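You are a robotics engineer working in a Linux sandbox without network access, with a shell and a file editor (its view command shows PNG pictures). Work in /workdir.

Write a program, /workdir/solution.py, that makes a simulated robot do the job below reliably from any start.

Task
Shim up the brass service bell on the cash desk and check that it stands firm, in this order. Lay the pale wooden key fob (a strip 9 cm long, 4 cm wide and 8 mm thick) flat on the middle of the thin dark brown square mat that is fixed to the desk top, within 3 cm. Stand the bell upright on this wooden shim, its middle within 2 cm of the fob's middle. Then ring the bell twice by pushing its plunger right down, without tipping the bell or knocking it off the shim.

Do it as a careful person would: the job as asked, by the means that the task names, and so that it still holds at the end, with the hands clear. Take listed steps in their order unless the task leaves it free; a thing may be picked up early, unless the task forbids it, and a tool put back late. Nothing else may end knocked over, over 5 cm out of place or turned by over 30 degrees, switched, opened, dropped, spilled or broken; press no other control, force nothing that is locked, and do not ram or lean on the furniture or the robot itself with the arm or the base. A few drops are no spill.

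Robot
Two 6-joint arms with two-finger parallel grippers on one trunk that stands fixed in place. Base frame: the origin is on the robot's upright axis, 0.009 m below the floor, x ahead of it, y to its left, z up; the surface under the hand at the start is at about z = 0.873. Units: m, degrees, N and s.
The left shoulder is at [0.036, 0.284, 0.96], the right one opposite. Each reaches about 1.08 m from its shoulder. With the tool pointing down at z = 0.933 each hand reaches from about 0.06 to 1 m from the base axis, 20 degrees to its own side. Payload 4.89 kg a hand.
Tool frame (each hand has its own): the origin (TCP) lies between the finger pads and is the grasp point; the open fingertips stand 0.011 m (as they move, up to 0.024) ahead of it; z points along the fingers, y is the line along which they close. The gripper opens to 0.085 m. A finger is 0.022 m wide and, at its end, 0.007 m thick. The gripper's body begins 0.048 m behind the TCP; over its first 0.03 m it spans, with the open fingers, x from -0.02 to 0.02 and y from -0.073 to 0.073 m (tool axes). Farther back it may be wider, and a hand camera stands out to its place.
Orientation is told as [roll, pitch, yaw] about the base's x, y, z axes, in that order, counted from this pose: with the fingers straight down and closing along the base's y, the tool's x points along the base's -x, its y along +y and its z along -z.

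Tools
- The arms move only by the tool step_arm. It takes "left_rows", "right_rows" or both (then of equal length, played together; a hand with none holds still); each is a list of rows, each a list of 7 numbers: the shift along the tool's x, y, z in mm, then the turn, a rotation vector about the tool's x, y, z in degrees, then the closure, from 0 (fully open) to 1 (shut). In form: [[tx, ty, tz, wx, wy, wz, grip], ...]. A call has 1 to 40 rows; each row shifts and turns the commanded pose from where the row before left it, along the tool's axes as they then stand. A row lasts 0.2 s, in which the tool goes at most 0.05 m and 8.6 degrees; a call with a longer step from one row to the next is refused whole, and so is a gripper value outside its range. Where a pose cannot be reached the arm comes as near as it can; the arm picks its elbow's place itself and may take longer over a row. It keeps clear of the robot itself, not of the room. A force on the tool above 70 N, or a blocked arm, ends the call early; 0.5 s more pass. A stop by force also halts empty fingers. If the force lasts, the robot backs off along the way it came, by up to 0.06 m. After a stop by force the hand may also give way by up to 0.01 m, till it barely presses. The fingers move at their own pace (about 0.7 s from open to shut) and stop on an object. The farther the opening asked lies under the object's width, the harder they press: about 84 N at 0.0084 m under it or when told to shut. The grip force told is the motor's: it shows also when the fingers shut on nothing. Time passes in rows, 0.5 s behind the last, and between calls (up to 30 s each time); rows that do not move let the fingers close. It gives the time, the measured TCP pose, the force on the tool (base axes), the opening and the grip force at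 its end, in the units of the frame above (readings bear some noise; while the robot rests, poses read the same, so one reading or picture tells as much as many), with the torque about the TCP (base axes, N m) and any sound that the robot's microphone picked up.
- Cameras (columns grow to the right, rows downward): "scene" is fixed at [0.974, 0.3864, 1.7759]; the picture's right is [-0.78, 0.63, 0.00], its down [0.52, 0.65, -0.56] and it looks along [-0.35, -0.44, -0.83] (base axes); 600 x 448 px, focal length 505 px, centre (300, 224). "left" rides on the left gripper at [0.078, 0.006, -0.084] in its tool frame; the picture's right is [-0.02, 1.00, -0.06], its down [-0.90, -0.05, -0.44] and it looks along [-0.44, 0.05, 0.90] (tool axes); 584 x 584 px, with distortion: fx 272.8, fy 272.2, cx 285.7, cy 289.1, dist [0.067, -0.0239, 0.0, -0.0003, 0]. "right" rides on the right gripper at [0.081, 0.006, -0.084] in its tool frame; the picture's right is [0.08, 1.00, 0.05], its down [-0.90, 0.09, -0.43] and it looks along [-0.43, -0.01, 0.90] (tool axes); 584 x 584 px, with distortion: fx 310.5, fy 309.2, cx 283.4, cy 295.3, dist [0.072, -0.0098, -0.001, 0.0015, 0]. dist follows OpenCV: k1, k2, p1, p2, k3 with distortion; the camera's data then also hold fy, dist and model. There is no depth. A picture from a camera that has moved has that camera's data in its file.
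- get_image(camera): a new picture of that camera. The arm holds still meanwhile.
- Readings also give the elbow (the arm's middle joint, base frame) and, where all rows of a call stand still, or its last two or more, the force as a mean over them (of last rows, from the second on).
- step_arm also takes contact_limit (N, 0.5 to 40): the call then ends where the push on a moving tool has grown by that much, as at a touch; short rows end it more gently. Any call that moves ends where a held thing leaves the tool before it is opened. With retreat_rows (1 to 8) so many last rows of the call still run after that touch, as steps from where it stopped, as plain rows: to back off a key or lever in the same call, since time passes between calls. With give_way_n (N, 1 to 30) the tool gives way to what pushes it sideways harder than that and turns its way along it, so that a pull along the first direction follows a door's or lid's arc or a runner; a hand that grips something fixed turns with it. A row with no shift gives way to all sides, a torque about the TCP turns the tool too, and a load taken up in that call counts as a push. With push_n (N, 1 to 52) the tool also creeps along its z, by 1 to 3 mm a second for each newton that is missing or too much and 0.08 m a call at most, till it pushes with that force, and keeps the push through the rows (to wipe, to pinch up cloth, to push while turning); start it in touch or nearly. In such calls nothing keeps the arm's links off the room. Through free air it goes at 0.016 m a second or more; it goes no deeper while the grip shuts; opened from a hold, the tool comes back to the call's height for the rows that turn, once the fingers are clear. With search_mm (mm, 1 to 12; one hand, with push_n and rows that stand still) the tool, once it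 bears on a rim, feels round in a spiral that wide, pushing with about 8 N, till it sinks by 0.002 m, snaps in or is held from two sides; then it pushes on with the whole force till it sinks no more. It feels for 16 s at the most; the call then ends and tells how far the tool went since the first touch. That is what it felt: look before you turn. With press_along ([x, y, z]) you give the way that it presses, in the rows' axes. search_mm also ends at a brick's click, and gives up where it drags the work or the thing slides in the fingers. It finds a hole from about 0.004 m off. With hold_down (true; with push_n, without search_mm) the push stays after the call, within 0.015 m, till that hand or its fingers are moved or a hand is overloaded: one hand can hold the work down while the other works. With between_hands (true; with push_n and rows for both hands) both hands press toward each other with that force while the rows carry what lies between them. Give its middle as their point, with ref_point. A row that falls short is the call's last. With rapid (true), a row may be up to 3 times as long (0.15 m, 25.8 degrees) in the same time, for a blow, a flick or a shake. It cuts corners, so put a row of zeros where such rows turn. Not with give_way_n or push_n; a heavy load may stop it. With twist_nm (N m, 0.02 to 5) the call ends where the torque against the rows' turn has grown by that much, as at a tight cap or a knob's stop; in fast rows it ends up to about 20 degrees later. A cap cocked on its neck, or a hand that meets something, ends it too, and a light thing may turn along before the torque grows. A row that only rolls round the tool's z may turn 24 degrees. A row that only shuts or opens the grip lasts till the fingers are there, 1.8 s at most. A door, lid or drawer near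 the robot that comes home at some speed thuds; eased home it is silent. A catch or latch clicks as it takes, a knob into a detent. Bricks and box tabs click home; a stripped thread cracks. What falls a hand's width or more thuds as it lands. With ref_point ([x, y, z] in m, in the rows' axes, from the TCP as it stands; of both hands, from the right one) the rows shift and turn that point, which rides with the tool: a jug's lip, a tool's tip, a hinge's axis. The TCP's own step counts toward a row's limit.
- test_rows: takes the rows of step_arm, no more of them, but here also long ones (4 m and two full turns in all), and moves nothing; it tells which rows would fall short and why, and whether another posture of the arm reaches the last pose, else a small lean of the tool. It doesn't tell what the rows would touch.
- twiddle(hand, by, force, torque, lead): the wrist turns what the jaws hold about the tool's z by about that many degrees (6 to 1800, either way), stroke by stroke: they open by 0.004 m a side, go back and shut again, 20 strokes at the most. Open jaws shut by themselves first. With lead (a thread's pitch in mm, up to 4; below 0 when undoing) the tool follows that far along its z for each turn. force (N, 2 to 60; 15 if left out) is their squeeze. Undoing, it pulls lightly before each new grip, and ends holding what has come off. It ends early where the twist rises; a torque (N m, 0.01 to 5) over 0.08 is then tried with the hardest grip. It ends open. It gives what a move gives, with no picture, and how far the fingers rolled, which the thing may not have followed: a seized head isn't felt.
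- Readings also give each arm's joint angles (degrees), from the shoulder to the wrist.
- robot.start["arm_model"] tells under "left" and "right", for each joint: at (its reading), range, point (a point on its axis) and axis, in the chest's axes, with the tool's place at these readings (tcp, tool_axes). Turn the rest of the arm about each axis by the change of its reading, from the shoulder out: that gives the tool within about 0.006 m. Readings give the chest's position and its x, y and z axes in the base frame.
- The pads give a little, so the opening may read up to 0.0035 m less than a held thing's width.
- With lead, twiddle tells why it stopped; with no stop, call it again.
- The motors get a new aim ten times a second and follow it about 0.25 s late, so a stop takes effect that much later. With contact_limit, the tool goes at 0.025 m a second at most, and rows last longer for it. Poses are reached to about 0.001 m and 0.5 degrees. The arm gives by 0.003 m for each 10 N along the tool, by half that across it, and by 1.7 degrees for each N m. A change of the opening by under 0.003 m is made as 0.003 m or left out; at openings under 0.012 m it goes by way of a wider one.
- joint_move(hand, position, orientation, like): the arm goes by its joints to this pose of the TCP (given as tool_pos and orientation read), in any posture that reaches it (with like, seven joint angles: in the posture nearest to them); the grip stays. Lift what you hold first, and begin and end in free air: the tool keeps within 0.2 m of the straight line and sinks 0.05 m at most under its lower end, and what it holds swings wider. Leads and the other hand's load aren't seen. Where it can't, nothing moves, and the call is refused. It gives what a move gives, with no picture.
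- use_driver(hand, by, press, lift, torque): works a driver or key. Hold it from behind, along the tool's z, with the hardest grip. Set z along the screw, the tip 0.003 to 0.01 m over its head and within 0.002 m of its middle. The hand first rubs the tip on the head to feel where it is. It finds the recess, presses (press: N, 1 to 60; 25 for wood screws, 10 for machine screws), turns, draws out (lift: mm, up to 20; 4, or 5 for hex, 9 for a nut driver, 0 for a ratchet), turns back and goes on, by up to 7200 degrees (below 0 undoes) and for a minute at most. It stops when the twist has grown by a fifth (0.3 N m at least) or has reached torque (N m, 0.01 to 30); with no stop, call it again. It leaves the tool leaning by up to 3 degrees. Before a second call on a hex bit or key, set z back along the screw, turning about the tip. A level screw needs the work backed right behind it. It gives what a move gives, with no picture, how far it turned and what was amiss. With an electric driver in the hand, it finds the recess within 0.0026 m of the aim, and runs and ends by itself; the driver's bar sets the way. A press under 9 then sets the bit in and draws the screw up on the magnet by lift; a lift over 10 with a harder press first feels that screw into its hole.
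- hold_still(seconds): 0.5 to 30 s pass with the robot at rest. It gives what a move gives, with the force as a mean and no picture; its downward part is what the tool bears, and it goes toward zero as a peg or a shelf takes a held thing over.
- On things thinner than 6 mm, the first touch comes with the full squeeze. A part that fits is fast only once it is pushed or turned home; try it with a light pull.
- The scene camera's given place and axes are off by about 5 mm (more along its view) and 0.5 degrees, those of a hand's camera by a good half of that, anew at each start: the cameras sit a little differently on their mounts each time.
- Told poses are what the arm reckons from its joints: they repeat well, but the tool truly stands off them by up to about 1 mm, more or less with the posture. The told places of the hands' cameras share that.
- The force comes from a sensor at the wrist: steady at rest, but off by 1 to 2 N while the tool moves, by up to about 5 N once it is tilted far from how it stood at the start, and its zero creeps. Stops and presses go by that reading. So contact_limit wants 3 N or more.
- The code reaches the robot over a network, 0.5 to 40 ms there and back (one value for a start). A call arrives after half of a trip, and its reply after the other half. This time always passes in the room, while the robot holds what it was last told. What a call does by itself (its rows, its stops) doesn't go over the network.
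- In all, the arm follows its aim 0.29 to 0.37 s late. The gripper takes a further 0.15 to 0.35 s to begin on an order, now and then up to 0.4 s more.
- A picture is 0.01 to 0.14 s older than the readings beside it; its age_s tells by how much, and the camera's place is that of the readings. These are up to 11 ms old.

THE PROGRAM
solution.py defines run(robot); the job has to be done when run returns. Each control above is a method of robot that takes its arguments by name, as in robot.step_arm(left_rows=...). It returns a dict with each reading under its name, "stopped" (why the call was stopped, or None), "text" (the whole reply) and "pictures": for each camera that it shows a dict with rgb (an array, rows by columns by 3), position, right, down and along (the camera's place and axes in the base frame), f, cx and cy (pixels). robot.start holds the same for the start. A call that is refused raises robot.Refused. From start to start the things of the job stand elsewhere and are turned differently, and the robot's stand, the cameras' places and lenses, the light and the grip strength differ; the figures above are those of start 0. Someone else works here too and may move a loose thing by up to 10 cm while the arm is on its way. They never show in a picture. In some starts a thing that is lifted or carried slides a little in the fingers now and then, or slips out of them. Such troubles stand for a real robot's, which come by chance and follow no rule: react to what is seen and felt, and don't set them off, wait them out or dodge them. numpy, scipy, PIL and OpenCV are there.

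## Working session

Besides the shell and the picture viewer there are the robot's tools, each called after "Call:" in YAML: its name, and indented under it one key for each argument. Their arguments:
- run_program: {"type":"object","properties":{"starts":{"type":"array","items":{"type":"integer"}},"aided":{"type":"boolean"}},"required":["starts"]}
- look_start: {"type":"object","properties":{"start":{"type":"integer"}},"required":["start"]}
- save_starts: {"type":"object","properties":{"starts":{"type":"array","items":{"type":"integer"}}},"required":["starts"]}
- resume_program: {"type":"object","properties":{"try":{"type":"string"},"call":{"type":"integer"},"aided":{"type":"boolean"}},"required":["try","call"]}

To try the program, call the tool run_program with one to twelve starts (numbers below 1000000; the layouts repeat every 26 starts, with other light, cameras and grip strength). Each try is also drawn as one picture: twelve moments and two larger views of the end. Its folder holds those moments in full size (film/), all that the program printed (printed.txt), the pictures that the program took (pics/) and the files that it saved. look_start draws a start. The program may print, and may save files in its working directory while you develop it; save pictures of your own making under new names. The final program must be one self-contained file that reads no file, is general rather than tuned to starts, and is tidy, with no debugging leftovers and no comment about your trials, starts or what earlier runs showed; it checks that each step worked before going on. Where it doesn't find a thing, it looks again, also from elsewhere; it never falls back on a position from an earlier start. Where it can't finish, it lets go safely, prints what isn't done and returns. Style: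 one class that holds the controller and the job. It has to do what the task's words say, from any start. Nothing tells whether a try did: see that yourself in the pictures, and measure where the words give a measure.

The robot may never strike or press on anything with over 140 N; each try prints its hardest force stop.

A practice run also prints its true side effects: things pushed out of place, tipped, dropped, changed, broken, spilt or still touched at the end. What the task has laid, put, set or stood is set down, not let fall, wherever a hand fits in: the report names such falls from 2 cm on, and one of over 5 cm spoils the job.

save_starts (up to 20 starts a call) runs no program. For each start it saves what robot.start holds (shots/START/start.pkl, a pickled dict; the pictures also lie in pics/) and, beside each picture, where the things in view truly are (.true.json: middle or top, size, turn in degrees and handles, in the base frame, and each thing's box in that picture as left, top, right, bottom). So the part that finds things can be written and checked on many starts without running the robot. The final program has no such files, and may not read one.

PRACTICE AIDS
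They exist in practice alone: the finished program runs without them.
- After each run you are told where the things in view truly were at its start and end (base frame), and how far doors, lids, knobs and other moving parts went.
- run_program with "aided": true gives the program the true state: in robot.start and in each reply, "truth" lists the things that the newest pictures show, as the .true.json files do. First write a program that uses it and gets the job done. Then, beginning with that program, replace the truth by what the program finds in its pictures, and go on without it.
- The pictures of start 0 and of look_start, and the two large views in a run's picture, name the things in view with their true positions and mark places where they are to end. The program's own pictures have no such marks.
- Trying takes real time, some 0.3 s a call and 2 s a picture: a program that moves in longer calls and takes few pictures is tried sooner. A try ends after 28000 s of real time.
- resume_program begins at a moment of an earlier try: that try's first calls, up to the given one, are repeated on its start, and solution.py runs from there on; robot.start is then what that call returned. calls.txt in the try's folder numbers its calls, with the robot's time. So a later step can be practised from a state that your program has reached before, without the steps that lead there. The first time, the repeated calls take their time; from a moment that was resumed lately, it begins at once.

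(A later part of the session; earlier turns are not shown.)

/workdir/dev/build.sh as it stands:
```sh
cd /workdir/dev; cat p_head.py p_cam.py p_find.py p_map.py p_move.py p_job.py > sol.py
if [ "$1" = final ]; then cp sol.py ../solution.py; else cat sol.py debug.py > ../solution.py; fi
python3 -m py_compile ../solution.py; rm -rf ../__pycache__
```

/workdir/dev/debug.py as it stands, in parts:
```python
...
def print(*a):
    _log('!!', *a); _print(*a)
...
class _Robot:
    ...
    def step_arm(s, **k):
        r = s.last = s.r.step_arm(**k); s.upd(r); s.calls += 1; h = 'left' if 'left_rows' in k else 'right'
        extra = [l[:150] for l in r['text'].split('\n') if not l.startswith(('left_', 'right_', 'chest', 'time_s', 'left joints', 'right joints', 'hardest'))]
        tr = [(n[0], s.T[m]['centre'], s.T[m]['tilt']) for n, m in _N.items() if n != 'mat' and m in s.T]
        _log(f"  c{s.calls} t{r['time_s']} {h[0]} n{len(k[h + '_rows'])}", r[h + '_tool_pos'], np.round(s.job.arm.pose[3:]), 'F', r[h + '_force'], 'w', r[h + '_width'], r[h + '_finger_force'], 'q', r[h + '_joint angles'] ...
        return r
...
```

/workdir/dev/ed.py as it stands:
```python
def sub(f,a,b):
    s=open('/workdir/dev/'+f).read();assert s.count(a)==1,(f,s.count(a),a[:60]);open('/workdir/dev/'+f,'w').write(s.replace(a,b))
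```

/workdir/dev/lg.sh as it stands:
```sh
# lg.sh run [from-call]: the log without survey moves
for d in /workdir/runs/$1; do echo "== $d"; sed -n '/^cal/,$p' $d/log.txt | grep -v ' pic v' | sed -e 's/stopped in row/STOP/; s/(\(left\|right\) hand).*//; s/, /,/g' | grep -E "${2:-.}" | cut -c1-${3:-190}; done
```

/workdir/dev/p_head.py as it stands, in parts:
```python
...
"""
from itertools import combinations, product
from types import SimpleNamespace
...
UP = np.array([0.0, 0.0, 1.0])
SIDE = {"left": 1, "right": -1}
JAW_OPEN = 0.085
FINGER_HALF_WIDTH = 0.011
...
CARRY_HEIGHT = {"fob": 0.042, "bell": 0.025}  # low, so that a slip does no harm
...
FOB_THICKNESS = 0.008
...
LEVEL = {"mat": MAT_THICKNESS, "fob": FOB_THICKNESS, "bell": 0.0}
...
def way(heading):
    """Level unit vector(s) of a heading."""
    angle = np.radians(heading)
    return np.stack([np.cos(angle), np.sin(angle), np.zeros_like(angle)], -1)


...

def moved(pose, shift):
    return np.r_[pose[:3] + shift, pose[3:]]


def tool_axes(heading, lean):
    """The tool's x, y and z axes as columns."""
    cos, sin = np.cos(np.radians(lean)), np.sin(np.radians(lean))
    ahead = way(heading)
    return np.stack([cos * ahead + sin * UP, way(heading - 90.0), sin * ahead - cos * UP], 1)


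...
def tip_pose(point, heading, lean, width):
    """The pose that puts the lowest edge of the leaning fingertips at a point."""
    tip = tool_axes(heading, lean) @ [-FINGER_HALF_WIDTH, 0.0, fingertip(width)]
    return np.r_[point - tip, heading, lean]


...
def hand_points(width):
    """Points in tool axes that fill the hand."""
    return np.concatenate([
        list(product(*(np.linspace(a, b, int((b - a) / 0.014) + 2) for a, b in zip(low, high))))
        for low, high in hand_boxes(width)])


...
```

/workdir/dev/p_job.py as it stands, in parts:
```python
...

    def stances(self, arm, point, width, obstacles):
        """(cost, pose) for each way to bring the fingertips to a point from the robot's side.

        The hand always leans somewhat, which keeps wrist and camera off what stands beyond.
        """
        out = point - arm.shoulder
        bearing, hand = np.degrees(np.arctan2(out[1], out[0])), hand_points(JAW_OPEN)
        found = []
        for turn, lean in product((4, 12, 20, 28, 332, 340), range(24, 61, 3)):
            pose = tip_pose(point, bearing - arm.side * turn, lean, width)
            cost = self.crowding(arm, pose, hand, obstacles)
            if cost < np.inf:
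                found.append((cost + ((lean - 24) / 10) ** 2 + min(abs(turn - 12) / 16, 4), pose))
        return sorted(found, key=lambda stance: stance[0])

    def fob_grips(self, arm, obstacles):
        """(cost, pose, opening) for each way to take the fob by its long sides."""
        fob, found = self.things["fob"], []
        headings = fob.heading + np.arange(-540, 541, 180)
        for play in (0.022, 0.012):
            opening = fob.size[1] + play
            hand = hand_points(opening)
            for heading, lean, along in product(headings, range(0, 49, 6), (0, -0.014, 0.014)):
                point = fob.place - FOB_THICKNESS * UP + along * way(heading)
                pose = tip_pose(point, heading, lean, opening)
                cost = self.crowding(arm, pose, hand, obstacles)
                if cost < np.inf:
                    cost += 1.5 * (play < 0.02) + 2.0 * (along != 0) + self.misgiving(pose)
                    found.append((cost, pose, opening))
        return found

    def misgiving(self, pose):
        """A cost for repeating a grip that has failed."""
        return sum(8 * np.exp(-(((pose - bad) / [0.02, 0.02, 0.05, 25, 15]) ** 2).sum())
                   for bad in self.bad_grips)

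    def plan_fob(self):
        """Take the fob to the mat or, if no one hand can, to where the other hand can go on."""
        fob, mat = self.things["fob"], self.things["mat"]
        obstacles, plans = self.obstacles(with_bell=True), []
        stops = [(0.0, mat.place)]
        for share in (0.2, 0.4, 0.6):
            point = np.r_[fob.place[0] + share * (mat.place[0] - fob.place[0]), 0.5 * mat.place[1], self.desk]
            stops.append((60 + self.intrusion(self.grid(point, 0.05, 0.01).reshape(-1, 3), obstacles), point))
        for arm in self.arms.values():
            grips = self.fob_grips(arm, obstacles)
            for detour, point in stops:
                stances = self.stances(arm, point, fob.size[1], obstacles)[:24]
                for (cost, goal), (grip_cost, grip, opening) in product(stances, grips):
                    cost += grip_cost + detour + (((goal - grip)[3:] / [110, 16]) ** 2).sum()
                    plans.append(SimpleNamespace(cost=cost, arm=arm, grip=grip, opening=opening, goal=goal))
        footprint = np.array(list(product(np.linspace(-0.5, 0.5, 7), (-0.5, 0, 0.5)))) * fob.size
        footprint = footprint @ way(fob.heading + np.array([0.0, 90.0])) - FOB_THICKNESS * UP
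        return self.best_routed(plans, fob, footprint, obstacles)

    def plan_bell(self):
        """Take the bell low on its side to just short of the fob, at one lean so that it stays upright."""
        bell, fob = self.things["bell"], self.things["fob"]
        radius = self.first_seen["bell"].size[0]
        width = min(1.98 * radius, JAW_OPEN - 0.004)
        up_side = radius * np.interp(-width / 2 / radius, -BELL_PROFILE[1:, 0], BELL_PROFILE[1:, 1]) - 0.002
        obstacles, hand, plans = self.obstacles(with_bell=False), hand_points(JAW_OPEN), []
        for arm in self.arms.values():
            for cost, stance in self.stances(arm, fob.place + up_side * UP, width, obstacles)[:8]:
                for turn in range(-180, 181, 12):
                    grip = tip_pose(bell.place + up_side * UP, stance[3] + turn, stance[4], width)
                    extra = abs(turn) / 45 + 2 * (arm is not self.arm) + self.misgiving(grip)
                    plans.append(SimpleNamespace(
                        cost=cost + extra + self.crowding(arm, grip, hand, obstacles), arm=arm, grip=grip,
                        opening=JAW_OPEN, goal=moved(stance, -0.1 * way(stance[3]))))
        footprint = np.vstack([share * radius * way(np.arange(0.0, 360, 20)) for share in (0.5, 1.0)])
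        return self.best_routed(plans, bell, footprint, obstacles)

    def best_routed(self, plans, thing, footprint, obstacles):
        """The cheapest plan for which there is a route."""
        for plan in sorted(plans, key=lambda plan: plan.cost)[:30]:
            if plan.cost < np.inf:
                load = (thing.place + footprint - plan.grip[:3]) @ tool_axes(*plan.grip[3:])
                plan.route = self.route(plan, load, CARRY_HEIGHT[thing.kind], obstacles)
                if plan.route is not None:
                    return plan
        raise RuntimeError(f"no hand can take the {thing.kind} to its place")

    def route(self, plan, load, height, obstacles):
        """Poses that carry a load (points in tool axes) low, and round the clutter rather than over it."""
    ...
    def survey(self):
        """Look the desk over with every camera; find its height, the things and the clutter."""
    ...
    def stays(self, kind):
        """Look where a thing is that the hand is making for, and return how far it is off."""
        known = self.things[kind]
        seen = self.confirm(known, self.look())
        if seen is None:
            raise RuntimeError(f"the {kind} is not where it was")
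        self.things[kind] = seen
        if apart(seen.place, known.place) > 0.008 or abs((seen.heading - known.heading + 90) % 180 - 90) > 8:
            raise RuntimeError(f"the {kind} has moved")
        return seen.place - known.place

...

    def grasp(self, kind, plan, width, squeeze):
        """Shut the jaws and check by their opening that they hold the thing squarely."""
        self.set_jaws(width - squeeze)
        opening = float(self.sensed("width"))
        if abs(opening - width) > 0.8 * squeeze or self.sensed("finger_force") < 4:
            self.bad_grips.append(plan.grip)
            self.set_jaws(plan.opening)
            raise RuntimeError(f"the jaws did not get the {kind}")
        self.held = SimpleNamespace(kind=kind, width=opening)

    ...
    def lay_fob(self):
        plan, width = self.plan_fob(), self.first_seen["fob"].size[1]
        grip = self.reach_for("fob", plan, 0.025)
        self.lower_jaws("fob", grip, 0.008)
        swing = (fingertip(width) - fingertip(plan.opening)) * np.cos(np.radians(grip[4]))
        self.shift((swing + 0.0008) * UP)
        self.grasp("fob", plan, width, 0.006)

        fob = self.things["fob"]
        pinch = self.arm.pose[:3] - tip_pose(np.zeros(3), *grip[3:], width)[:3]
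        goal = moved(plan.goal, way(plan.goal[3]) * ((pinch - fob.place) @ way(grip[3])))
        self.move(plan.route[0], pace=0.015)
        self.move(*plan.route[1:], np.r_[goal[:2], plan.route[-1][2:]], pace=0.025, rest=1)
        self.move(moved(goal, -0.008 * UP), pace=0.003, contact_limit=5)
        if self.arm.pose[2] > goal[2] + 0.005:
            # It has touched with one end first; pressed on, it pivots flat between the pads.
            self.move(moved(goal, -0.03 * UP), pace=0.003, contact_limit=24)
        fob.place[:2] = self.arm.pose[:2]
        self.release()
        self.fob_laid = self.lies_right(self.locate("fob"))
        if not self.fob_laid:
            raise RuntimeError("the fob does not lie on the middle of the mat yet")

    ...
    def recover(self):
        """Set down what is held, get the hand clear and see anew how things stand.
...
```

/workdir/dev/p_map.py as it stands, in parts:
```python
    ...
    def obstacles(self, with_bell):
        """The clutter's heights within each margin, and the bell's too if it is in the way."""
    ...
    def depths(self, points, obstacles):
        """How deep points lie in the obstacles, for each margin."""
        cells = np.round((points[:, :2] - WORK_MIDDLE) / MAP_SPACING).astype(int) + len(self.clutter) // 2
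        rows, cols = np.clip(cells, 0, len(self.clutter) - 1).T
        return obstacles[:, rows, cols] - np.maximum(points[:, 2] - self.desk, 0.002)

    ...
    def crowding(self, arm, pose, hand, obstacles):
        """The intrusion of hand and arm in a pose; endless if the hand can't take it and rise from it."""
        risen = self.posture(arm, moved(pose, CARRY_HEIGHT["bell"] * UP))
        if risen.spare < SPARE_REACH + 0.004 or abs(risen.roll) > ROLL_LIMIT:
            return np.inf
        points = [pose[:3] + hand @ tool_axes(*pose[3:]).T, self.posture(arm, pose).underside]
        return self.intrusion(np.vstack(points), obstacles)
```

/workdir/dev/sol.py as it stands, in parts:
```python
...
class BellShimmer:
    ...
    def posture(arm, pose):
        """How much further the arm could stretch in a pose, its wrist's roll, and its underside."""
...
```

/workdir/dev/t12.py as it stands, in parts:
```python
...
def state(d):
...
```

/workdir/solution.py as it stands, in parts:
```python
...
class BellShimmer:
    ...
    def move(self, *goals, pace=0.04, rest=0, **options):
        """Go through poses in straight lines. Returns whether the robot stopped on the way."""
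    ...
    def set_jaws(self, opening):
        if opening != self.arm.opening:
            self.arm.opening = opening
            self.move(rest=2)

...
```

```bash
cd /workdir/dev; mkdir -p bak2; cp p_*.py debug.py bak2/; python3 - <<'E'
from ed import sub
sub('p_head.py','from itertools import combinations, product','from itertools import combinations, islice, product')
s=open('p_job.py').read()
a=s.index('    def fob_grips'); b=s.index('    def misgiving')
s=s[:a]+'''    def fob_grips(self, arm, obstacles):
        """(cost, pose, opening) for each way to take the fob by its long sides.

        The jaws may come askew if they must: they turn the fob as they shut.
        """
        fob, found = self.things["fob"], []
        for skew, play in product((0, -14, 14, -28, 28), (0.022, 0.012)):
            slant = np.radians(abs(skew))
            opening = fob.size[1] / np.cos(slant) + 2 * FINGER_HALF_WIDTH * np.tan(slant) + play
            hand = hand_points(opening)
            for heading, lean, along in product(fob.heading + np.arange(-540, 541, 180),
                                                range(0, 49, 6), (0, -0.014, 0.014)):
                point = fob.place - FOB_THICKNESS * UP + along * way(heading)
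                pose = tip_pose(point, heading + skew, lean, opening)
                cost = self.crowding(arm, pose, hand, obstacles)
                if cost < np.inf:
                    cost += 1.5 * (play < 0.02) + 2.0 * (along != 0) + abs(skew) / 2
                    found.append((cost + self.misgiving(pose), pose, opening))
        return found

'''+s[b:]
open('p_job.py','w').write(s)
sub('p_job.py','''        footprint = footprint @ way(fob.heading + np.array([0.0, 90.0])) - FOB_THICKNESS * UP
''','')
sub('p_job.py','''        footprint = np.vstack([share * radius * way(np.arange(0.0, 360, 20)) for share in (0.5, 1.0)])
        return self.best_routed(plans, bell, footprint, obstacles)
''','''        rim = radius * way(np.arange(0.0, 360, 20))[:, :2]
        return self.best_routed(plans, bell, np.vstack([rim, rim / 2]), obstacles)
''')
sub('p_job.py','''        for plan in sorted(plans, key=lambda plan: plan.cost)[:30]:
            if plan.cost < np.inf:
                load = (thing.place + footprint - plan.grip[:3]) @ tool_axes(*plan.grip[3:])
                plan.route = self.route(plan, load, CARRY_HEIGHT[thing.kind], obstacles)
                if plan.route is not None:
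                    return plan
''','''        def hopeful(plan):
            turning = plan.grip + (plan.goal - plan.grip) * [0.2, 0.2, 0.2, 0.5, 0.5]
            return plan.cost < np.inf and self.posture(plan.arm, turning).spare > 0

        for plan in islice(filter(hopeful, sorted(plans, key=lambda plan: plan.cost)), 40):
            foot = thing.place - LEVEL[thing.kind] * UP + footprint @ way(plan.grip[3] + QUARTER_TURN)
            load = (foot - plan.grip[:3]) @ tool_axes(*plan.grip[3:])
            plan.route = self.route(plan, load, CARRY_HEIGHT[thing.kind], obstacles)
            if plan.route is not None:
                return plan
''')
sub('p_map.py','np.array([0.0, 90.0])','QUARTER_TURN')
sub('p_head.py','''SIDE = {''','''QUARTER_TURN = np.array([0.0, 90.0])  # from along to across
SIDE = {''')
E
cat > t13.py <<'E'
from t12 import *
rng=np.random.default_rng(int(sys.argv[1]))
for d in sys.argv[2:]:
    J=state('/workdir/runs/'+d);f=J.things['fob'];p0=f.place.copy();m=J.things['mat'].place;ob=J.obstacles(True)
    n=0
    while n<10:
        s=rng.uniform(0,1)**.5;f.place=p0+s*(m-p0)*[1,1,0]+rng.uniform(-.07,.07,3)*[1,1,0];f.heading=rng.uniform(0,180)
        fp=np.array(list(product(np.linspace(-0.5, 0.5, 7), (-0.5, 0, 0.5)))) * f.size@way(f.heading+QUARTER_TURN)+f.place-UP*.008
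        if J.depths(fp,ob)[0].max()>0: continue
        n+=1;t=time.time()
        try:
            q=J.plan_fob();r=[q.arm.hand,f'{q.cost:.1f}','skew',round((q.grip[3]-f.heading+90)%180-90),q.grip[3:].round(),q.goal[3:].round(),round(q.opening,3),round((q.route[:,2].max()-q.grip[2])*100)]
        except RuntimeError as e: r=['NONE']
        print(d[4:],f'{s:.2f}',f.place[:2],round(f.heading),f'{time.time()-t:.1f}s',*r,flush=True)
E
(python3 t13.py 1 010_start34 010_start39 010_start27 > /tmp/a.txt &  python3 t13.py 2 010_start33 010_start29 010_start41 > /tmp/b.txt; wait); cat /tmp/a.txt /tmp/b.txt
```

```text
start34 0.72 [ 0.945 -0.01 ] 56 0.9s right 34.2 skew 0 [56. 42.] [42. 54.] 0.059 5
start34 0.65 [0.904 0.008] 5 1.2s right 52.9 skew 28 [33. 30.] [42. 54.] 0.075 6
start34 0.87 [0.943 0.061] 55 1.0s right 35.0 skew 0 [55. 42.] [42. 54.] 0.059 5
start34 0.87 [0.906 0.082] 173 0.9s left 15.7 skew -28 [-35.  12.] [-30.  24.] 0.075 5
start34 0.85 [0.937 0.049] 175 0.9s left 14.0 skew -28 [-33.  24.] [-30.  24.] 0.075 4
start34 0.96 [0.906 0.115] 11 8.0s NONE
start34 0.80 [0.962 0.078] 151 0.9s left 0.0 skew 0 [-29.  24.] [-30.  24.] 0.059 4
start34 0.71 [0.882 0.075] 148 1.0s left 5.2 skew 0 [-32.  12.] [-30.  24.] 0.059 5
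start34 0.83 [0.963 0.03 ] 34 0.9s right 34.7 skew 0 [34. 36.] [42. 54.] 0.059 5
start34 0.16 [ 0.7   -0.066] 159 1.4s left 5.8 skew 0 [-201.   12.] [-30.  24.] 0.059 10
start39 0.25 [ 0.691 -0.064] 57 1.4s right 10.7 skew 0 [57. 42.] [25. 45.] 0.063 4
start39 0.83 [ 0.902 -0.058] 47 0.9s right 11.0 skew 0 [47. 48.] [25. 45.] 0.063 5
start39 0.81 [0.925 0.009] 146 0.9s right 29.7 skew 14 [340.  42.] [361.  51.] 0.07 5
start39 0.58 [ 0.825 -0.075] 44 1.0s right 12.4 skew 0 [44. 36.] [25. 45.] 0.063 7
start39 0.51 [ 0.719 -0.063] 126 1.4s right 10.7 skew 0 [126.  42.] [25. 45.] 0.063 4
start39 0.36 [ 0.684 -0.033] 82 1.4s right 16.1 skew 0 [82. 48.] [25. 45.] 0.053 5
start39 0.77 [ 0.96  -0.009] 81 0.8s right 16.9 skew -14 [67. 42.] [25. 45.] 0.07 5
start39 0.61 [ 0.775 -0.075] 57 1.2s right 9.6 skew 0 [57. 42.] [25. 45.] 0.063 7
start39 0.87 [0.981 0.013] 90 0.7s right 33.0 skew -28 [62. 48.] [25. 45.] 0.071 5
start39 0.89 [ 0.947 -0.008] 27 0.8s right 10.3 skew 0 [27. 36.] [25. 45.] 0.063 5
start27 0.98 [ 0.955 -0.108] 22 0.8s right 0.1 skew 0 [22. 24.] [32. 27.] 0.062 5
start27 0.86 [ 0.864 -0.086] 151 1.2s right 4.2 skew 0 [331.  24.] [360.  27.] 0.062 5
start27 0.62 [ 0.861 -0.039] 94 1.0s right 2.6 skew 0 [94. 42.] [32. 30.] 0.062 5
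start27 0.87 [ 0.895 -0.052] 69 0.9s right 0.2 skew 0 [69. 24.] [32. 27.] 0.062 5
start27 0.86 [ 0.904 -0.112] 3 0.9s right 11.1 skew -14 [349.  24.] [360.  27.] 0.068 5
start27 0.55 [ 0.829 -0.085] 109 1.2s right 0.6 skew 0 [109.  24.] [32. 27.] 0.062 5
start27 0.90 [ 0.946 -0.093] 5 0.9s right 11.1 skew -14 [351.  24.] [360.  27.] 0.068 5
start27 0.67 [ 0.798 -0.063] 40 1.3s right 16.9 skew 0 [220.   6.] [32. 27.] 0.052 7
start27 0.86 [ 0.921 -0.101] 45 0.9s right 0.1 skew 0 [45. 24.] [32. 27.] 0.062 5
start27 0.78 [ 0.806 -0.11 ] 103 1.3s right 0.5 skew 0 [103.  24.] [32. 27.] 0.062 5
start33 0.85 [ 0.936 -0.061] 118 0.9s left 13.2 skew 0 [-62.  36.] [-33.  45.] 0.059 8
start33 0.80 [1.022 0.013] 34 0.7s left 30.5 skew -28 [-354.   48.] [-361.   48.] 0.065 4
start33 0.96 [1.019 0.055] 19 0.7s left 12.8 skew 0 [-341.   48.] [-361.   48.] 0.059 4
start33 0.94 [1.033 0.07 ] 125 0.7s left 4.5 skew 0 [-55.  48.] [-33.  45.] 0.059 5
start33 0.58 [ 0.874 -0.103] 7 1.0s left 31.1 skew 0 [-353.   42.] [-361.   48.] 0.049 8
start33 0.84 [0.968 0.054] 69 0.8s left 20.1 skew 28 [-83.  48.] [-33.  45.] 0.065 5
start33 0.99 [1.047 0.071] 35 0.7s left 29.3 skew -28 [-353.   48.] [-361.   48.] 0.075 5
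start33 0.41 [ 0.758 -0.089] 4 1.3s left 23.0 skew 0 [-356.    0.] [-361.   48.] 0.059 9
start33 0.91 [0.948 0.009] 112 0.8s left 7.1 skew 0 [-68.  48.] [-33.  45.] 0.059 5
start33 0.71 [0.983 0.002] 111 0.8s left 4.8 skew 0 [-69.  48.] [-33.  45.] 0.059 5
start29 0.71 [ 0.925 -0.086] 100 0.9s left 2.1 skew 0 [-80.  48.] [-36.  30.] 0.058 6
start29 0.99 [ 0.961 -0.01 ] 70 0.8s right 0.6 skew 0 [70. 36.] [38. 30.] 0.058 5
start29 0.61 [ 0.821 -0.141] 38 1.1s right 6.0 skew 0 [38. 36.] [38. 30.] 0.048 5
start29 0.98 [ 0.903 -0.027] 139 1.0s left 0.4 skew 0 [-41.  24.] [-36.  27.] 0.058 5
start29 0.93 [ 0.986 -0.06 ] 111 0.8s left 8.7 skew 14 [-55.  48.] [-36.  30.] 0.065 6
start29 0.90 [0.977 0.001] 73 0.8s right 1.7 skew 0 [73. 48.] [38. 30.] 0.058 6
start29 0.99 [0.982 0.08 ] 159 0.9s left 2.1 skew 0 [-21.  24.] [-36.  27.] 0.058 4
start29 0.75 [ 0.904 -0.083] 52 1.0s right 0.9 skew 0 [52. 24.] [38. 30.] 0.058 5
start29 0.97 [0.925 0.031] 126 0.9s left 0.2 skew 0 [-54.  24.] [-36.  27.] 0.058 5
start29 0.29 [ 0.693 -0.131] 125 1.4s right 24.5 skew -14 [111.   0.] [38. 30.] 0.055 10
start41 0.94 [0.863 0.122] 102 1.1s left 0.2 skew 0 [-78.  24.] [-27.  24.] 0.059 4
start41 0.98 [0.943 0.213] 48 1.3s left 64.1 skew 0 [-312.   24.] [-352.   24.] 0.059 4
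start41 0.51 [0.723 0.027] 171 1.4s left 22.2 skew 14 [-175.    6.] [-27.  24.] 0.066 8
start41 0.86 [0.92  0.093] 12 1.1s right 19.9 skew 28 [40. 36.] [39. 45.] 0.076 5
start41 0.91 [0.951 0.093] 131 0.9s left 0.0 skew 0 [-49.  24.] [-27.  24.] 0.059 4
start41 0.95 [0.871 0.203] 14 1.1s left 2.2 skew 0 [-166.   12.] [-27.  24.] 0.059 5
start41 0.86 [0.804 0.177] 88 1.2s left 0.3 skew 0 [-92.  24.] [-27.  24.] 0.059 4
start41 0.94 [0.864 0.166] 34 1.2s left 1.7 skew 0 [-146.   12.] [-27.  24.] 0.059 5
start41 0.99 [0.894 0.205] 48 1.2s left 1.5 skew 0 [-132.   12.] [-27.  24.] 0.059 5
start41 0.11 [0.635 0.014] 28 1.5s left 15.5 skew 0 [-152.   30.] [-27.  27.] 0.059 10
```

```bash
cd /workdir/dev; python3 - <<'E'
from ed import sub
sub('p_job.py','''            for heading, lean, along in product(fob.heading + np.arange(-540, 541, 180),
                                                range(0, 49, 6), (0, -0.014, 0.014)):
''','''            for heading, lean, along in product(fob.heading + np.arange(-540, 541, 180), range(0, 49, 6),
                                                (0,) if skew else (0, -0.014, 0.014)):
''')
sub('p_job.py','''                stances = self.stances(arm, point, fob.size[1], obstacles)[:24]
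''','''                stances = self.stances(arm, point, fob.size[1], obstacles)
''')
sub('p_job.py','width, obstacles)[:8]:','width, obstacles):')
sub('p_job.py','(4, 12, 20, 28, 332, 340)','(4, 12, 20, 28, 40, 320, 332, 340)')
E
(python3 t13.py 1 010_start34 010_start39 010_start27 009_start5 > /tmp/a.txt &  python3 t13.py 2 010_start33 010_start29 010_start41 009_start4 > /tmp/b.txt; wait); cat /tmp/a.txt /tmp/b.txt | awk '{for(i=1;i<=NF;i++) if($i=="left"||$i=="right"){ if($(i+1)>11) print; break}} /NONE/{print}'
```

```text
start34 0.72 [ 0.945 -0.01 ] 56 0.7s left 26.7 skew -28 [-332.   48.] [-338.   30.] 0.075 6
start34 0.87 [0.943 0.061] 55 0.6s left 11.8 skew -14 [-319.   36.] [-338.   27.] 0.065 5
start34 0.83 [0.963 0.03 ] 34 0.7s left 11.4 skew -14 [-340.   36.] [-338.   27.] 0.065 5
start39 0.81 [0.925 0.009] 146 0.6s right 30.7 skew 28 [354.  30.] [361.  51.] 0.081 6
start39 0.58 [ 0.825 -0.075] 44 0.9s right 12.4 skew 0 [44. 36.] [25. 45.] 0.063 7
start39 0.36 [ 0.684 -0.033] 82 1.3s right 16.1 skew 0 [82. 48.] [25. 45.] 0.053 5
start39 0.77 [ 0.96  -0.009] 81 0.5s right 16.9 skew -14 [67. 42.] [25. 45.] 0.07 5
start39 0.87 [0.981 0.013] 90 0.5s left 91.6 skew 28 [-62.  48.] [-30.  42.] 0.071 5
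start27 0.86 [ 0.904 -0.112] 3 0.7s right 11.1 skew -14 [349.  24.] [360.  27.] 0.068 5
start27 0.90 [ 0.946 -0.093] 5 0.6s right 11.1 skew -14 [351.  24.] [360.  27.] 0.068 5
start27 0.67 [ 0.798 -0.063] 40 1.2s right 16.9 skew 0 [220.   6.] [32. 27.] 0.052 7
start5 0.44 [0.747 0.061] 172 1.2s left 14.7 skew 0 [-188.   18.] [-23.  24.] 0.049 7
start5 0.36 [0.701 0.022] 75 1.4s left 13.4 skew 0 [-105.   36.] [-23.  27.] 0.049 9
start33 0.85 [ 0.936 -0.061] 118 0.6s left 13.2 skew 0 [-62.  36.] [-33.  45.] 0.059 8
start33 0.80 [1.022 0.013] 34 0.5s right 54.9 skew 0 [34. 42.] [37. 60.] 0.059 5
start33 0.96 [1.019 0.055] 19 0.5s left 12.8 skew 0 [-341.   48.] [-361.   48.] 0.059 4
start33 0.58 [ 0.874 -0.103] 7 0.8s left 31.1 skew 0 [-353.   42.] [-361.   48.] 0.049 8
start33 0.84 [0.968 0.054] 69 0.6s left 20.1 skew 28 [-83.  48.] [-33.  45.] 0.065 5
start33 0.99 [1.047 0.071] 35 0.4s NONE
start33 0.41 [ 0.758 -0.089] 4 1.2s left 23.0 skew 0 [-356.    0.] [-361.   48.] 0.059 9
start29 0.29 [ 0.693 -0.131] 125 1.4s left 24.8 skew 0 [-55.  42.] [-36.  30.] 0.048 10
start41 0.51 [0.723 0.027] 171 1.3s left 27.2 skew 0 [-189.    0.] [-27.  24.] 0.049 8
start41 0.11 [0.635 0.014] 28 1.5s left 15.5 skew 0 [-152.   30.] [-27.  27.] 0.059 10
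start4 0.50 [0.766 0.02 ] 12 1.2s left 31.7 skew 0 [-348.    0.] [-347.   24.] 0.049 8
start4 0.66 [0.802 0.105] 89 1.1s left 11.3 skew 0 [-91.  42.] [-27.  30.] 0.049 7
```

```bash
cd /workdir/dev; python3 - <<'E'
from ed import sub
sub('p_job.py','''            for heading, lean, along in product(fob.heading + np.arange(-540, 541, 180), range(0, 49, 6),
                                                (0,) if skew else (0, -0.014, 0.014)):
''','''            for heading, lean, along in product(fob.heading + np.arange(-540, 541, 180),
                                                range(0, 55, 6), (0, -0.014, 0.014)):
''')
sub('debug.py',"s.T[m]['tilt'])","s.T[m]['tilt'], s.T[m]['yaw'])")
E
cat > inj1.py <<'E'

class _Inj(_Debug):
    skew = 0
    def fob_grips(s, arm, ob):
        f = s.things['fob']
        return [(c + 3 * abs((p[3] - f.heading + 90) % 180 - 90 - s.skew * arm.side), p, o) for c, p, o in super().fob_grips(arm, ob)]
    def run(s):
        s.survey()
        for s.skew in (0, -28, -14, -28, 28, -28):
            try: s.lay_fob()
            except RuntimeError as e:
                print(e); s.fob_laid = False; s.recover()
def run(robot):
    r = _Robot(robot); r.job = _Inj(r); r.job.run()
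E
sh build.sh; cat inj1.py >> ../solution.py
```

```text
(no output)
```

Call:
run_program:
  starts: [14,10]
  aided: true

```text
start 14: the program ran to its end; ended at 277 s after 125 calls; force stops 0; side effects: none; picture: runs/011_start14/film.png
truly, at the start (base frame, m): wooden key fob middle [0.561, -0.167, 0.896], turned 62.0 degrees; label deactivator pad top [0.951, 0.094, 0.895], turned -46.0 degrees; service bell middle [0.778, 0.006, 0.914], turned -49.0 degrees; service bell plunger middle [0.778, 0.006, 0.942], slid to -0.0 (shut 0.0, open 0.003); near desk security case lid middle [0.646, -0.306, 0.951], turned to -0.0 degrees (shut 0.0, open 105.0); sunglasses middle [0.65, -0.3, 0.916], turned -34.0 degrees; security case middle [0.646, -0.306, 0.921], turned -34.0 degrees; surf wax box middle [0.663, 0.082, 0.931], turned 137.0 degrees; rubber stamp middle [0.632, -0.081, 0.93], turned -59.0 degrees; bearing box middle [0.493, 0.01, 0.904], turned 74.0 degrees; ink pad middle [0.739, -0.165, 0.9], turned 6.0 degrees; sunblock tin middle [0.724, 0.188, 0.905], turned -77.0 degrees; gift card middle [0.452, -0.08, 0.893], turned 33.0 degrees; bank card middle [0.821, 0.205, 0.893], turned 11.0 degrees; loyalty card middle [0.845, -0.075, 0.893], turned 44.0 degrees
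truly, at the end (base frame, m): wooden key fob middle [0.954, 0.098, 0.898], turned -146.0 degrees; label deactivator pad top [0.951, 0.094, 0.895], turned -46.0 degrees; service bell middle [0.778, 0.006, 0.914], turned -49.0 degrees; service bell plunger middle [0.778, 0.006, 0.942], slid to -0.0 (shut 0.0, open 0.003); loyalty card middle [0.845, -0.075, 0.893], turned 44.0 degrees; bank card middle [0.821, 0.205, 0.893], turned 11.0 degrees; sunblock tin middle [0.724, 0.188, 0.905], turned -77.0 degrees; surf wax box middle [0.663, 0.082, 0.931], turned 137.0 degrees; ink pad middle [0.739, -0.165, 0.9], turned 6.0 degrees; rubber stamp middle [0.632, -0.081, 0.93], turned -59.0 degrees; twenty dollar banknote middle [1.136, -0.239, 0.893], its own corners [[1.059, -0.268, 0.893], [1.104, -0.315, 0.893], [1.213, -0.21, 0.893], [1.169, -0.164, 0.893]], 100% lying open
truly, parts that move: service bell plunger slides from 0 (shut) to 3 (open) mm: -0 at the start, -0 to -0 on the way, -0 at the end; near desk security case lid turns from 0 (shut) to 105 (open) degrees: -0 at the start, -0 to -0 on the way, -0 at the end
the fob has moved
the fingers did not get down beside the fob
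the jaws did not get the fob
the jaws did not get the fob

start 10: the program ran to its end; ended at 309 s after 139 calls; force stops 0; side effects: none; picture: runs/011_start10/film.png
truly, at the start (base frame, m): wooden key fob middle [0.487, -0.004, 0.939], turned -12.0 degrees; label deactivator pad top [0.982, -0.06, 0.937], turned -87.0 degrees; service bell middle [0.787, 0.001, 0.958], turned -85.0 degrees; service bell plunger middle [0.787, 0.001, 0.988], slid to -0.0 (shut 0.0, open 0.003); near desk security case lid middle [0.468, -0.178, 0.998], turned to -0.0 degrees (shut 0.0, open 105.0); sunglasses middle [0.476, -0.178, 0.961], turned -88.0 degrees; security case middle [0.468, -0.178, 0.965], turned -88.0 degrees; bearing box middle [0.556, 0.103, 0.948], turned 46.0 degrees; ink pad middle [0.613, -0.127, 0.942], turned -39.0 degrees; gift card middle [0.448, 0.112, 0.936], turned -11.0 degrees; surf wax box middle [0.686, 0.093, 0.948], turned -29.0 degrees; rubber stamp middle [0.667, -0.008, 0.975], turned -89.0 degrees; loyalty card middle [0.779, -0.124, 0.935], turned 3.0 degrees; sunblock tin middle [0.82, 0.222, 0.948], turned -47.0 degrees
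truly, at the end (base frame, m): wooden key fob middle [0.979, -0.061, 0.941], turned -150.0 degrees; label deactivator pad top [0.982, -0.06, 0.937], turned -87.0 degrees; service bell middle [0.787, 0.001, 0.958], turned -85.0 degrees; service bell plunger middle [0.787, 0.001, 0.988], slid to -0.0 (shut 0.0, open 0.003); loyalty card middle [0.779, -0.124, 0.935], turned 3.0 degrees; bank card middle [1.006, 0.144, 0.936], turned -25.0 degrees; rubber stamp middle [0.667, -0.008, 0.975], turned -89.0 degrees; surf wax box middle [0.686, 0.093, 0.948], turned -29.0 degrees; sunblock tin middle [0.82, 0.222, 0.948], turned -47.0 degrees; ink pad middle [0.613, -0.127, 0.942], turned -39.0 degrees; twenty dollar banknote middle [0.902, -0.456, 0.936], its own corners [[0.82, -0.427, 0.935], [0.824, -0.495, 0.935], [0.984, -0.485, 0.935], [0.98, -0.418, 0.935]], 100% lying open
truly, parts that move: service bell plunger slides from 0 (shut) to 3 (open) mm: -0 at the start, -0 to -0 on the way, -0 at the end; near desk security case lid turns from 0 (shut) to 105 (open) degrees: -0 at the start, -0 to -0 on the way, -0 at the end
the fob has moved
the fob slipped out of the fingers
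```

```bash
cd /workdir/dev; for s in 14 10; do sh lg.sh 011_start$s . 200 | grep -A9 '^plan' | grep -vE '^confirm|^--' | awk '/^plan/{n=0;print;next}{n++; if(n>=6)print}' | sed "s/('b.*//; s/ q [^(]*/ /"; done
```

```text
plan fob left cost 1.2 grip [-118.   24.] goal [-32.  24.] open 0.059 lift [42 46 54 55 51 52 52 42 42 42 42 42 42]
  c34 t80.7 l n5 [0.5608,-0.1684,1.0306] [-118.   24.] F [1.3,-0.3,-0.4] w 0.0592 0.2 ('f',[0.542,-0.214,0.896],0,62.0) 
  c35 t82.3 l n2 [0.5607,-0.1684,1.0307] [-118.   24.] F [1.4,-0.4,-0.3] w 0.0851 0.0 ('f',[0.542,-0.214,0.896],0,62.0) 
plan fob left cost 22.9 grip [-146.   12.] goal [-32.  24.] open 0.076 lift [89 94 95 92 53 54 54 55 53 52 52 52 52 52]
  c46 t103.5 l n6 [0.5364,-0.2175,1.0312] [-146.   12.] F [1.2,0.2,-0.2] w 0.0763 0.0 ('f',[0.542,-0.214,0.896],0,62.0) 
  c47 t105.0 l n2 [0.5364,-0.2175,1.0314] [-146.   12.] F [0.9,-0.1,-0.6] w 0.0851 0.0 ('f',[0.542,-0.214,0.896],0,62.0) 
plan fob right cost 17.7 grip [256.  42.] goal [42. 39.] open 0.056 lift [90 94 94 95 60 51 52 51 50 47 48 44 44 44]
  c58 t136.1 r n11 [0.5433,-0.2091,0.9377] [256.  42.] F [0.7,1.3,0.5] w 0.0563 0.0 ('f',[0.542,-0.214,0.896],0,62.0) 
  c60 t139.5 r n18 [0.5438,-0.2087,0.9145] [256.  42.] F [0.8,1.4,0.5] w 0.0563 0.2 ('f',[0.542,-0.214,0.896],0,62.0) 
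plan fob right cost 16.3 grip [57. 42.] goal [42. 39.] open 0.077 lift [40 44]
  c82 t186.3 r n2 [0.9502,0.0941,0.9209] [57. 42.] F [-1.2,-3.3,4.5] w 0.0429 58.5 ('f',[0.951,0.098,0.899],0,-142.0) 
  c83 t188.5 r n2 [0.95,0.0941,0.9206] [57. 42.] F [-0.9,-3.2,0.9] w 0.0772 0.1 ('f',[0.952,0.097,0.898],0,-141.0) 
plan fob right cost 27.8 grip [371.  36.] goal [370.  42.] open 0.077 lift [40]
  c97 t222.7 r n1 [0.9419,0.0886,0.9186] [372.  36.] F [-0.5,-3.2,-0.8] w 0.0772 0.1 ('f',[0.952,0.097,0.898],0,-141.0) 
  c98 t224.4 r n2 [0.9417,0.0887,0.9218] [372.  36.] F [-1.2,-4.8,3.3] w 0.042 50.6 ('f',[0.956,0.095,0.899],2,-152.0) 
plan fob right cost 23.1 grip [52. 48.] goal [42. 39.] open 0.077 lift [40 46]
  c118 t268.9 r n2 [0.9657,0.1025,0.9197] [52. 48.] F [-0.9,-3.7,4.1] w 0.0425 53.6 ('f',[0.954,0.098,0.899],0,-146.0) 
  c119 t271.0 r n2 [0.9657,0.1025,0.9197] [52. 48.] F [-1.2,-3.7,-0.3] w 0.0777 0.1 ('f',[0.954,0.098,0.898],0,-146.0) 
plan fob right cost 3.6 grip [168.  18.] goal [33. 30.] open 0.062 lift [54 77 77 64 60 52 52 48 49 49 50 51 52 52]
  c35 t86.8 r n11 [0.4827,-0.0037,0.9816] [168.  18.] F [-0.3,0.1,0.3] w 0.0624 0.0 ('f',[0.553,0.001,0.939],0,-11.0) 
find fob [0.5451 0.0021 0.9424] 169 [80.4 40.3] s1.00 n1 [ 0.45 -0.09  0.02  0.04] err [-7.9  1.1 -0.6]
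plan fob right cost 22.0 grip [197.  24.] goal [33. 30.] open 0.068 lift [42 50 51 51 52 50 45 54 47 46 47 47]
  c50 t119.3 r n2 [0.5509,-0.0004,0.9649] [197.  24.] F [0.6,1.4,7.5] w 0.0425 58.0 ('f',[0.555,0.0,0.939],0,6.0) 
  c51 t120.4 r n3 [0.5495,-0.0003,0.9906] [197.  24.] F [0.2,-0.4,-1.0] w 0.0316 0.1 ('f',[0.551,0.011,0.939],0,10.0) 
plan fob right cost 15.7 grip [204.  18.] goal [33. 30.] open 0.068 lift [58 50 55 52 52 47 48 52 53 51 52 52]
  c66 t154.7 r n2 [0.5465,0.0092,0.9616] [204.  18.] F [-0.9,0.0,3.5] w 0.0413 58.5 ('f',[0.549,0.01,0.939],0,25.0) 
  c67 t156.1 r n4 [0.5461,0.0085,1.0119] [204.  18.] F [-0.3,0.1,-1.2] w 0.0413 58.0 ('f',[0.549,0.01,0.99],0,25.0) 
plan fob right cost 15.0 grip [61. 42.] goal [33. 30.] open 0.079 lift [44 49 51]
  c87 t197.5 r n2 [0.9813,-0.0616,0.9626] [61. 42.] F [-1.3,-0.3,2.1] w 0.0421 58.6 ('f',[0.982,-0.06,0.941],0,-124.0) 
  c88 t198.8 r n3 [0.9806,-0.0627,0.9972] [61. 42.] F [-1.8,0.1,-1.0] w 0.0421 59.0 ('f',[0.982,-0.061,0.976],0,-123.0) 
plan fob right cost 18.5 grip [363.  36.] goal [361.  30.] open 0.079 lift [40]
  c107 t245.2 r n1 [0.9852,-0.0574,0.9619] [363.  36.] F [-0.9,0.0,-0.2] w 0.08 0.1 ('f',[0.984,-0.059,0.941],0,-149.0) 
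  c108 t247.7 r n2 [0.9848,-0.0573,0.9635] [363.  36.] F [-0.9,0.6,2.2] w 0.0417 58.5 ('f',[0.981,-0.058,0.941],0,-173.0) 
plan fob right cost 14.4 grip [31. 30.] goal [33. 30.] open 0.079 lift [40]
  c128 t293.6 r n2 [0.98,-0.0605,0.9637] [32. 30.] F [-1.1,-1.0,2.8] w 0.0421 58.7 ('f',[0.976,-0.063,0.941],0,-153.0) 
  c129 t294.9 r n3 [0.9801,-0.0598,0.9932] [31. 30.] F [-1.2,0.0,-0.7] w 0.0421 58.5 ('f',[0.976,-0.062,0.971],0,-152.0) 
```

```bash
cd /workdir/dev; python3 - <<'E'
from ed import sub
sub('p_head.py','''def moved(pose''','''def skew_of(heading, other):
    """The angle between two lines, from -90 to 90."""
    return (heading - other + 90) % 180 - 90


def moved(pose''')
sub('p_job.py','abs((seen.heading - known.heading + 90) % 180 - 90) > 8','abs(skew_of(seen.heading, known.heading)) > 8')
sub('p_job.py','''by its long sides.

        The jaws may come askew if they must: they turn the fob as they shut.
        """''','''by its long sides, askew if need be."""''')
sub('p_job.py','''        self.grasp("fob", plan, width, 0.006)

        fob = self.things["fob"]
''','''        fob = self.things["fob"]
        self.square_up(skew_of(grip[3], fob.heading), width)
        self.grasp("fob", plan, width, 0.006)

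''')
sub('p_job.py','''    def grasp(self''','''    def square_up(self, skew, width):
        """Turn a slab that lies askew between the jaws; it would jam if they only shut on it."""
        if abs(skew) > 10:
            pose, opening = self.arm.pose, self.arm.opening
            self.set_jaws(width)
            self.move(pose + [0, 0, 0, 14 * np.sign(skew), 0], rest=1)
            self.set_jaws(opening)
            self.move(pose, rest=1)

    def grasp(self''')
E
sed -i 's/(0, -28, -14, -28, 28, -28)/(0, 0, -28, -14, 28, -28, 14)/' inj1.py; sh build.sh; cat inj1.py >> ../solution.py
```

```text
(no output)
```

Call:
run_program:
  starts: [14,10]
  aided: true

```text
start 14: the program ran to its end; ended at 296 s after 161 calls; force stops 0; side effects: none; picture: runs/012_start14/film.png
truly, at the start (base frame, m): wooden key fob middle [0.561, -0.167, 0.896], turned 62.0 degrees; label deactivator pad top [0.951, 0.094, 0.895], turned -46.0 degrees; service bell middle [0.778, 0.006, 0.914], turned -49.0 degrees; service bell plunger middle [0.778, 0.006, 0.942], slid to -0.0 (shut 0.0, open 0.003); near desk security case lid middle [0.646, -0.306, 0.951], turned to -0.0 degrees (shut 0.0, open 105.0); sunglasses middle [0.65, -0.3, 0.916], turned -34.0 degrees; security case middle [0.646, -0.306, 0.921], turned -34.0 degrees; surf wax box middle [0.663, 0.082, 0.931], turned 137.0 degrees; rubber stamp middle [0.632, -0.081, 0.93], turned -59.0 degrees; bearing box middle [0.493, 0.01, 0.904], turned 74.0 degrees; ink pad middle [0.739, -0.165, 0.9], turned 6.0 degrees; sunblock tin middle [0.724, 0.188, 0.905], turned -77.0 degrees; gift card middle [0.452, -0.08, 0.893], turned 33.0 degrees; bank card middle [0.821, 0.205, 0.893],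 turned 11.0 degrees; loyalty card middle [0.845, -0.075, 0.893], turned 44.0 degrees
truly, at the end (base frame, m): wooden key fob middle [0.953, 0.094, 0.898], turned 150.0 degrees; label deactivator pad top [0.951, 0.094, 0.895], turned -46.0 degrees; service bell middle [0.778, 0.006, 0.914], turned -49.0 degrees; service bell plunger middle [0.778, 0.006, 0.942], slid to -0.0 (shut 0.0, open 0.003); bank card middle [0.821, 0.205, 0.893], turned 11.0 degrees; sunblock tin middle [0.724, 0.188, 0.905], turned -77.0 degrees; loyalty card middle [0.845, -0.075, 0.893], turned 44.0 degrees; surf wax box middle [0.663, 0.082, 0.931], turned 137.0 degrees; ink pad middle [0.739, -0.165, 0.9], turned 6.0 degrees; rubber stamp middle [0.632, -0.081, 0.93], turned -59.0 degrees; twenty dollar banknote middle [1.136, -0.239, 0.893], its own corners [[1.059, -0.268, 0.893], [1.104, -0.315, 0.893], [1.213, -0.21, 0.893], [1.169, -0.164, 0.893]], 100% lying open
truly, parts that move: service bell plunger slides from 0 (shut) to 3 (open) mm: -0 at the start, -0 to -0 on the way, -0 at the end; near desk security case lid turns from 0 (shut) to 105 (open) degrees: -0 at the start, -0 to -0 on the way, -0 at the end
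the arm was stopped in row 4 (left hand): the held thing left the tool; the commanded pose is now the measured one
the arm was stopped in row 1 (left hand): the held thing left the tool; the commanded pose is now the measured one

start 10: the program ran to its end; ended at 317 s after 170 calls; force stops 0; side effects: none; picture: runs/012_start10/film.png
truly, at the start (base frame, m): wooden key fob middle [0.487, -0.004, 0.939], turned -12.0 degrees; label deactivator pad top [0.982, -0.06, 0.937], turned -87.0 degrees; service bell middle [0.787, 0.001, 0.958], turned -85.0 degrees; service bell plunger middle [0.787, 0.001, 0.988], slid to -0.0 (shut 0.0, open 0.003); near desk security case lid middle [0.468, -0.178, 0.998], turned to -0.0 degrees (shut 0.0, open 105.0); sunglasses middle [0.476, -0.178, 0.961], turned -88.0 degrees; security case middle [0.468, -0.178, 0.965], turned -88.0 degrees; bearing box middle [0.556, 0.103, 0.948], turned 46.0 degrees; ink pad middle [0.613, -0.127, 0.942], turned -39.0 degrees; gift card middle [0.448, 0.112, 0.936], turned -11.0 degrees; surf wax box middle [0.686, 0.093, 0.948], turned -29.0 degrees; rubber stamp middle [0.667, -0.008, 0.975], turned -89.0 degrees; loyalty card middle [0.779, -0.124, 0.935], turned 3.0 degrees; sunblock tin middle [0.82, 0.222, 0.948], turned -47.0 degrees
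truly, at the end (base frame, m): wooden key fob middle [0.977, -0.072, 0.941], turned -151.0 degrees; label deactivator pad top [0.982, -0.06, 0.937], turned -87.0 degrees; service bell middle [0.787, 0.001, 0.958], turned -85.0 degrees; service bell plunger middle [0.787, 0.001, 0.988], slid to -0.0 (shut 0.0, open 0.003); loyalty card middle [0.779, -0.124, 0.935], turned 3.0 degrees; bank card middle [1.006, 0.144, 0.936], turned -25.0 degrees; rubber stamp middle [0.667, -0.008, 0.975], turned -89.0 degrees; surf wax box middle [0.686, 0.093, 0.948], turned -29.0 degrees; sunblock tin middle [0.82, 0.222, 0.948], turned -47.0 degrees; ink pad middle [0.613, -0.127, 0.942], turned -39.0 degrees; twenty dollar banknote middle [0.902, -0.456, 0.936], its own corners [[0.82, -0.427, 0.935], [0.824, -0.495, 0.935], [0.984, -0.485, 0.935], [0.98, -0.418, 0.935]], 100% lying open
truly, parts that move: service bell plunger slides from 0 (shut) to 3 (open) mm: -0 at the start, -0 to -0 on the way, -0 at the end; near desk security case lid turns from 0 (shut) to 105 (open) degrees: -0 at the start, -0 to -0 on the way, -0 at the end
the arm fell short of a pose
the arm fell short of a pose
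```

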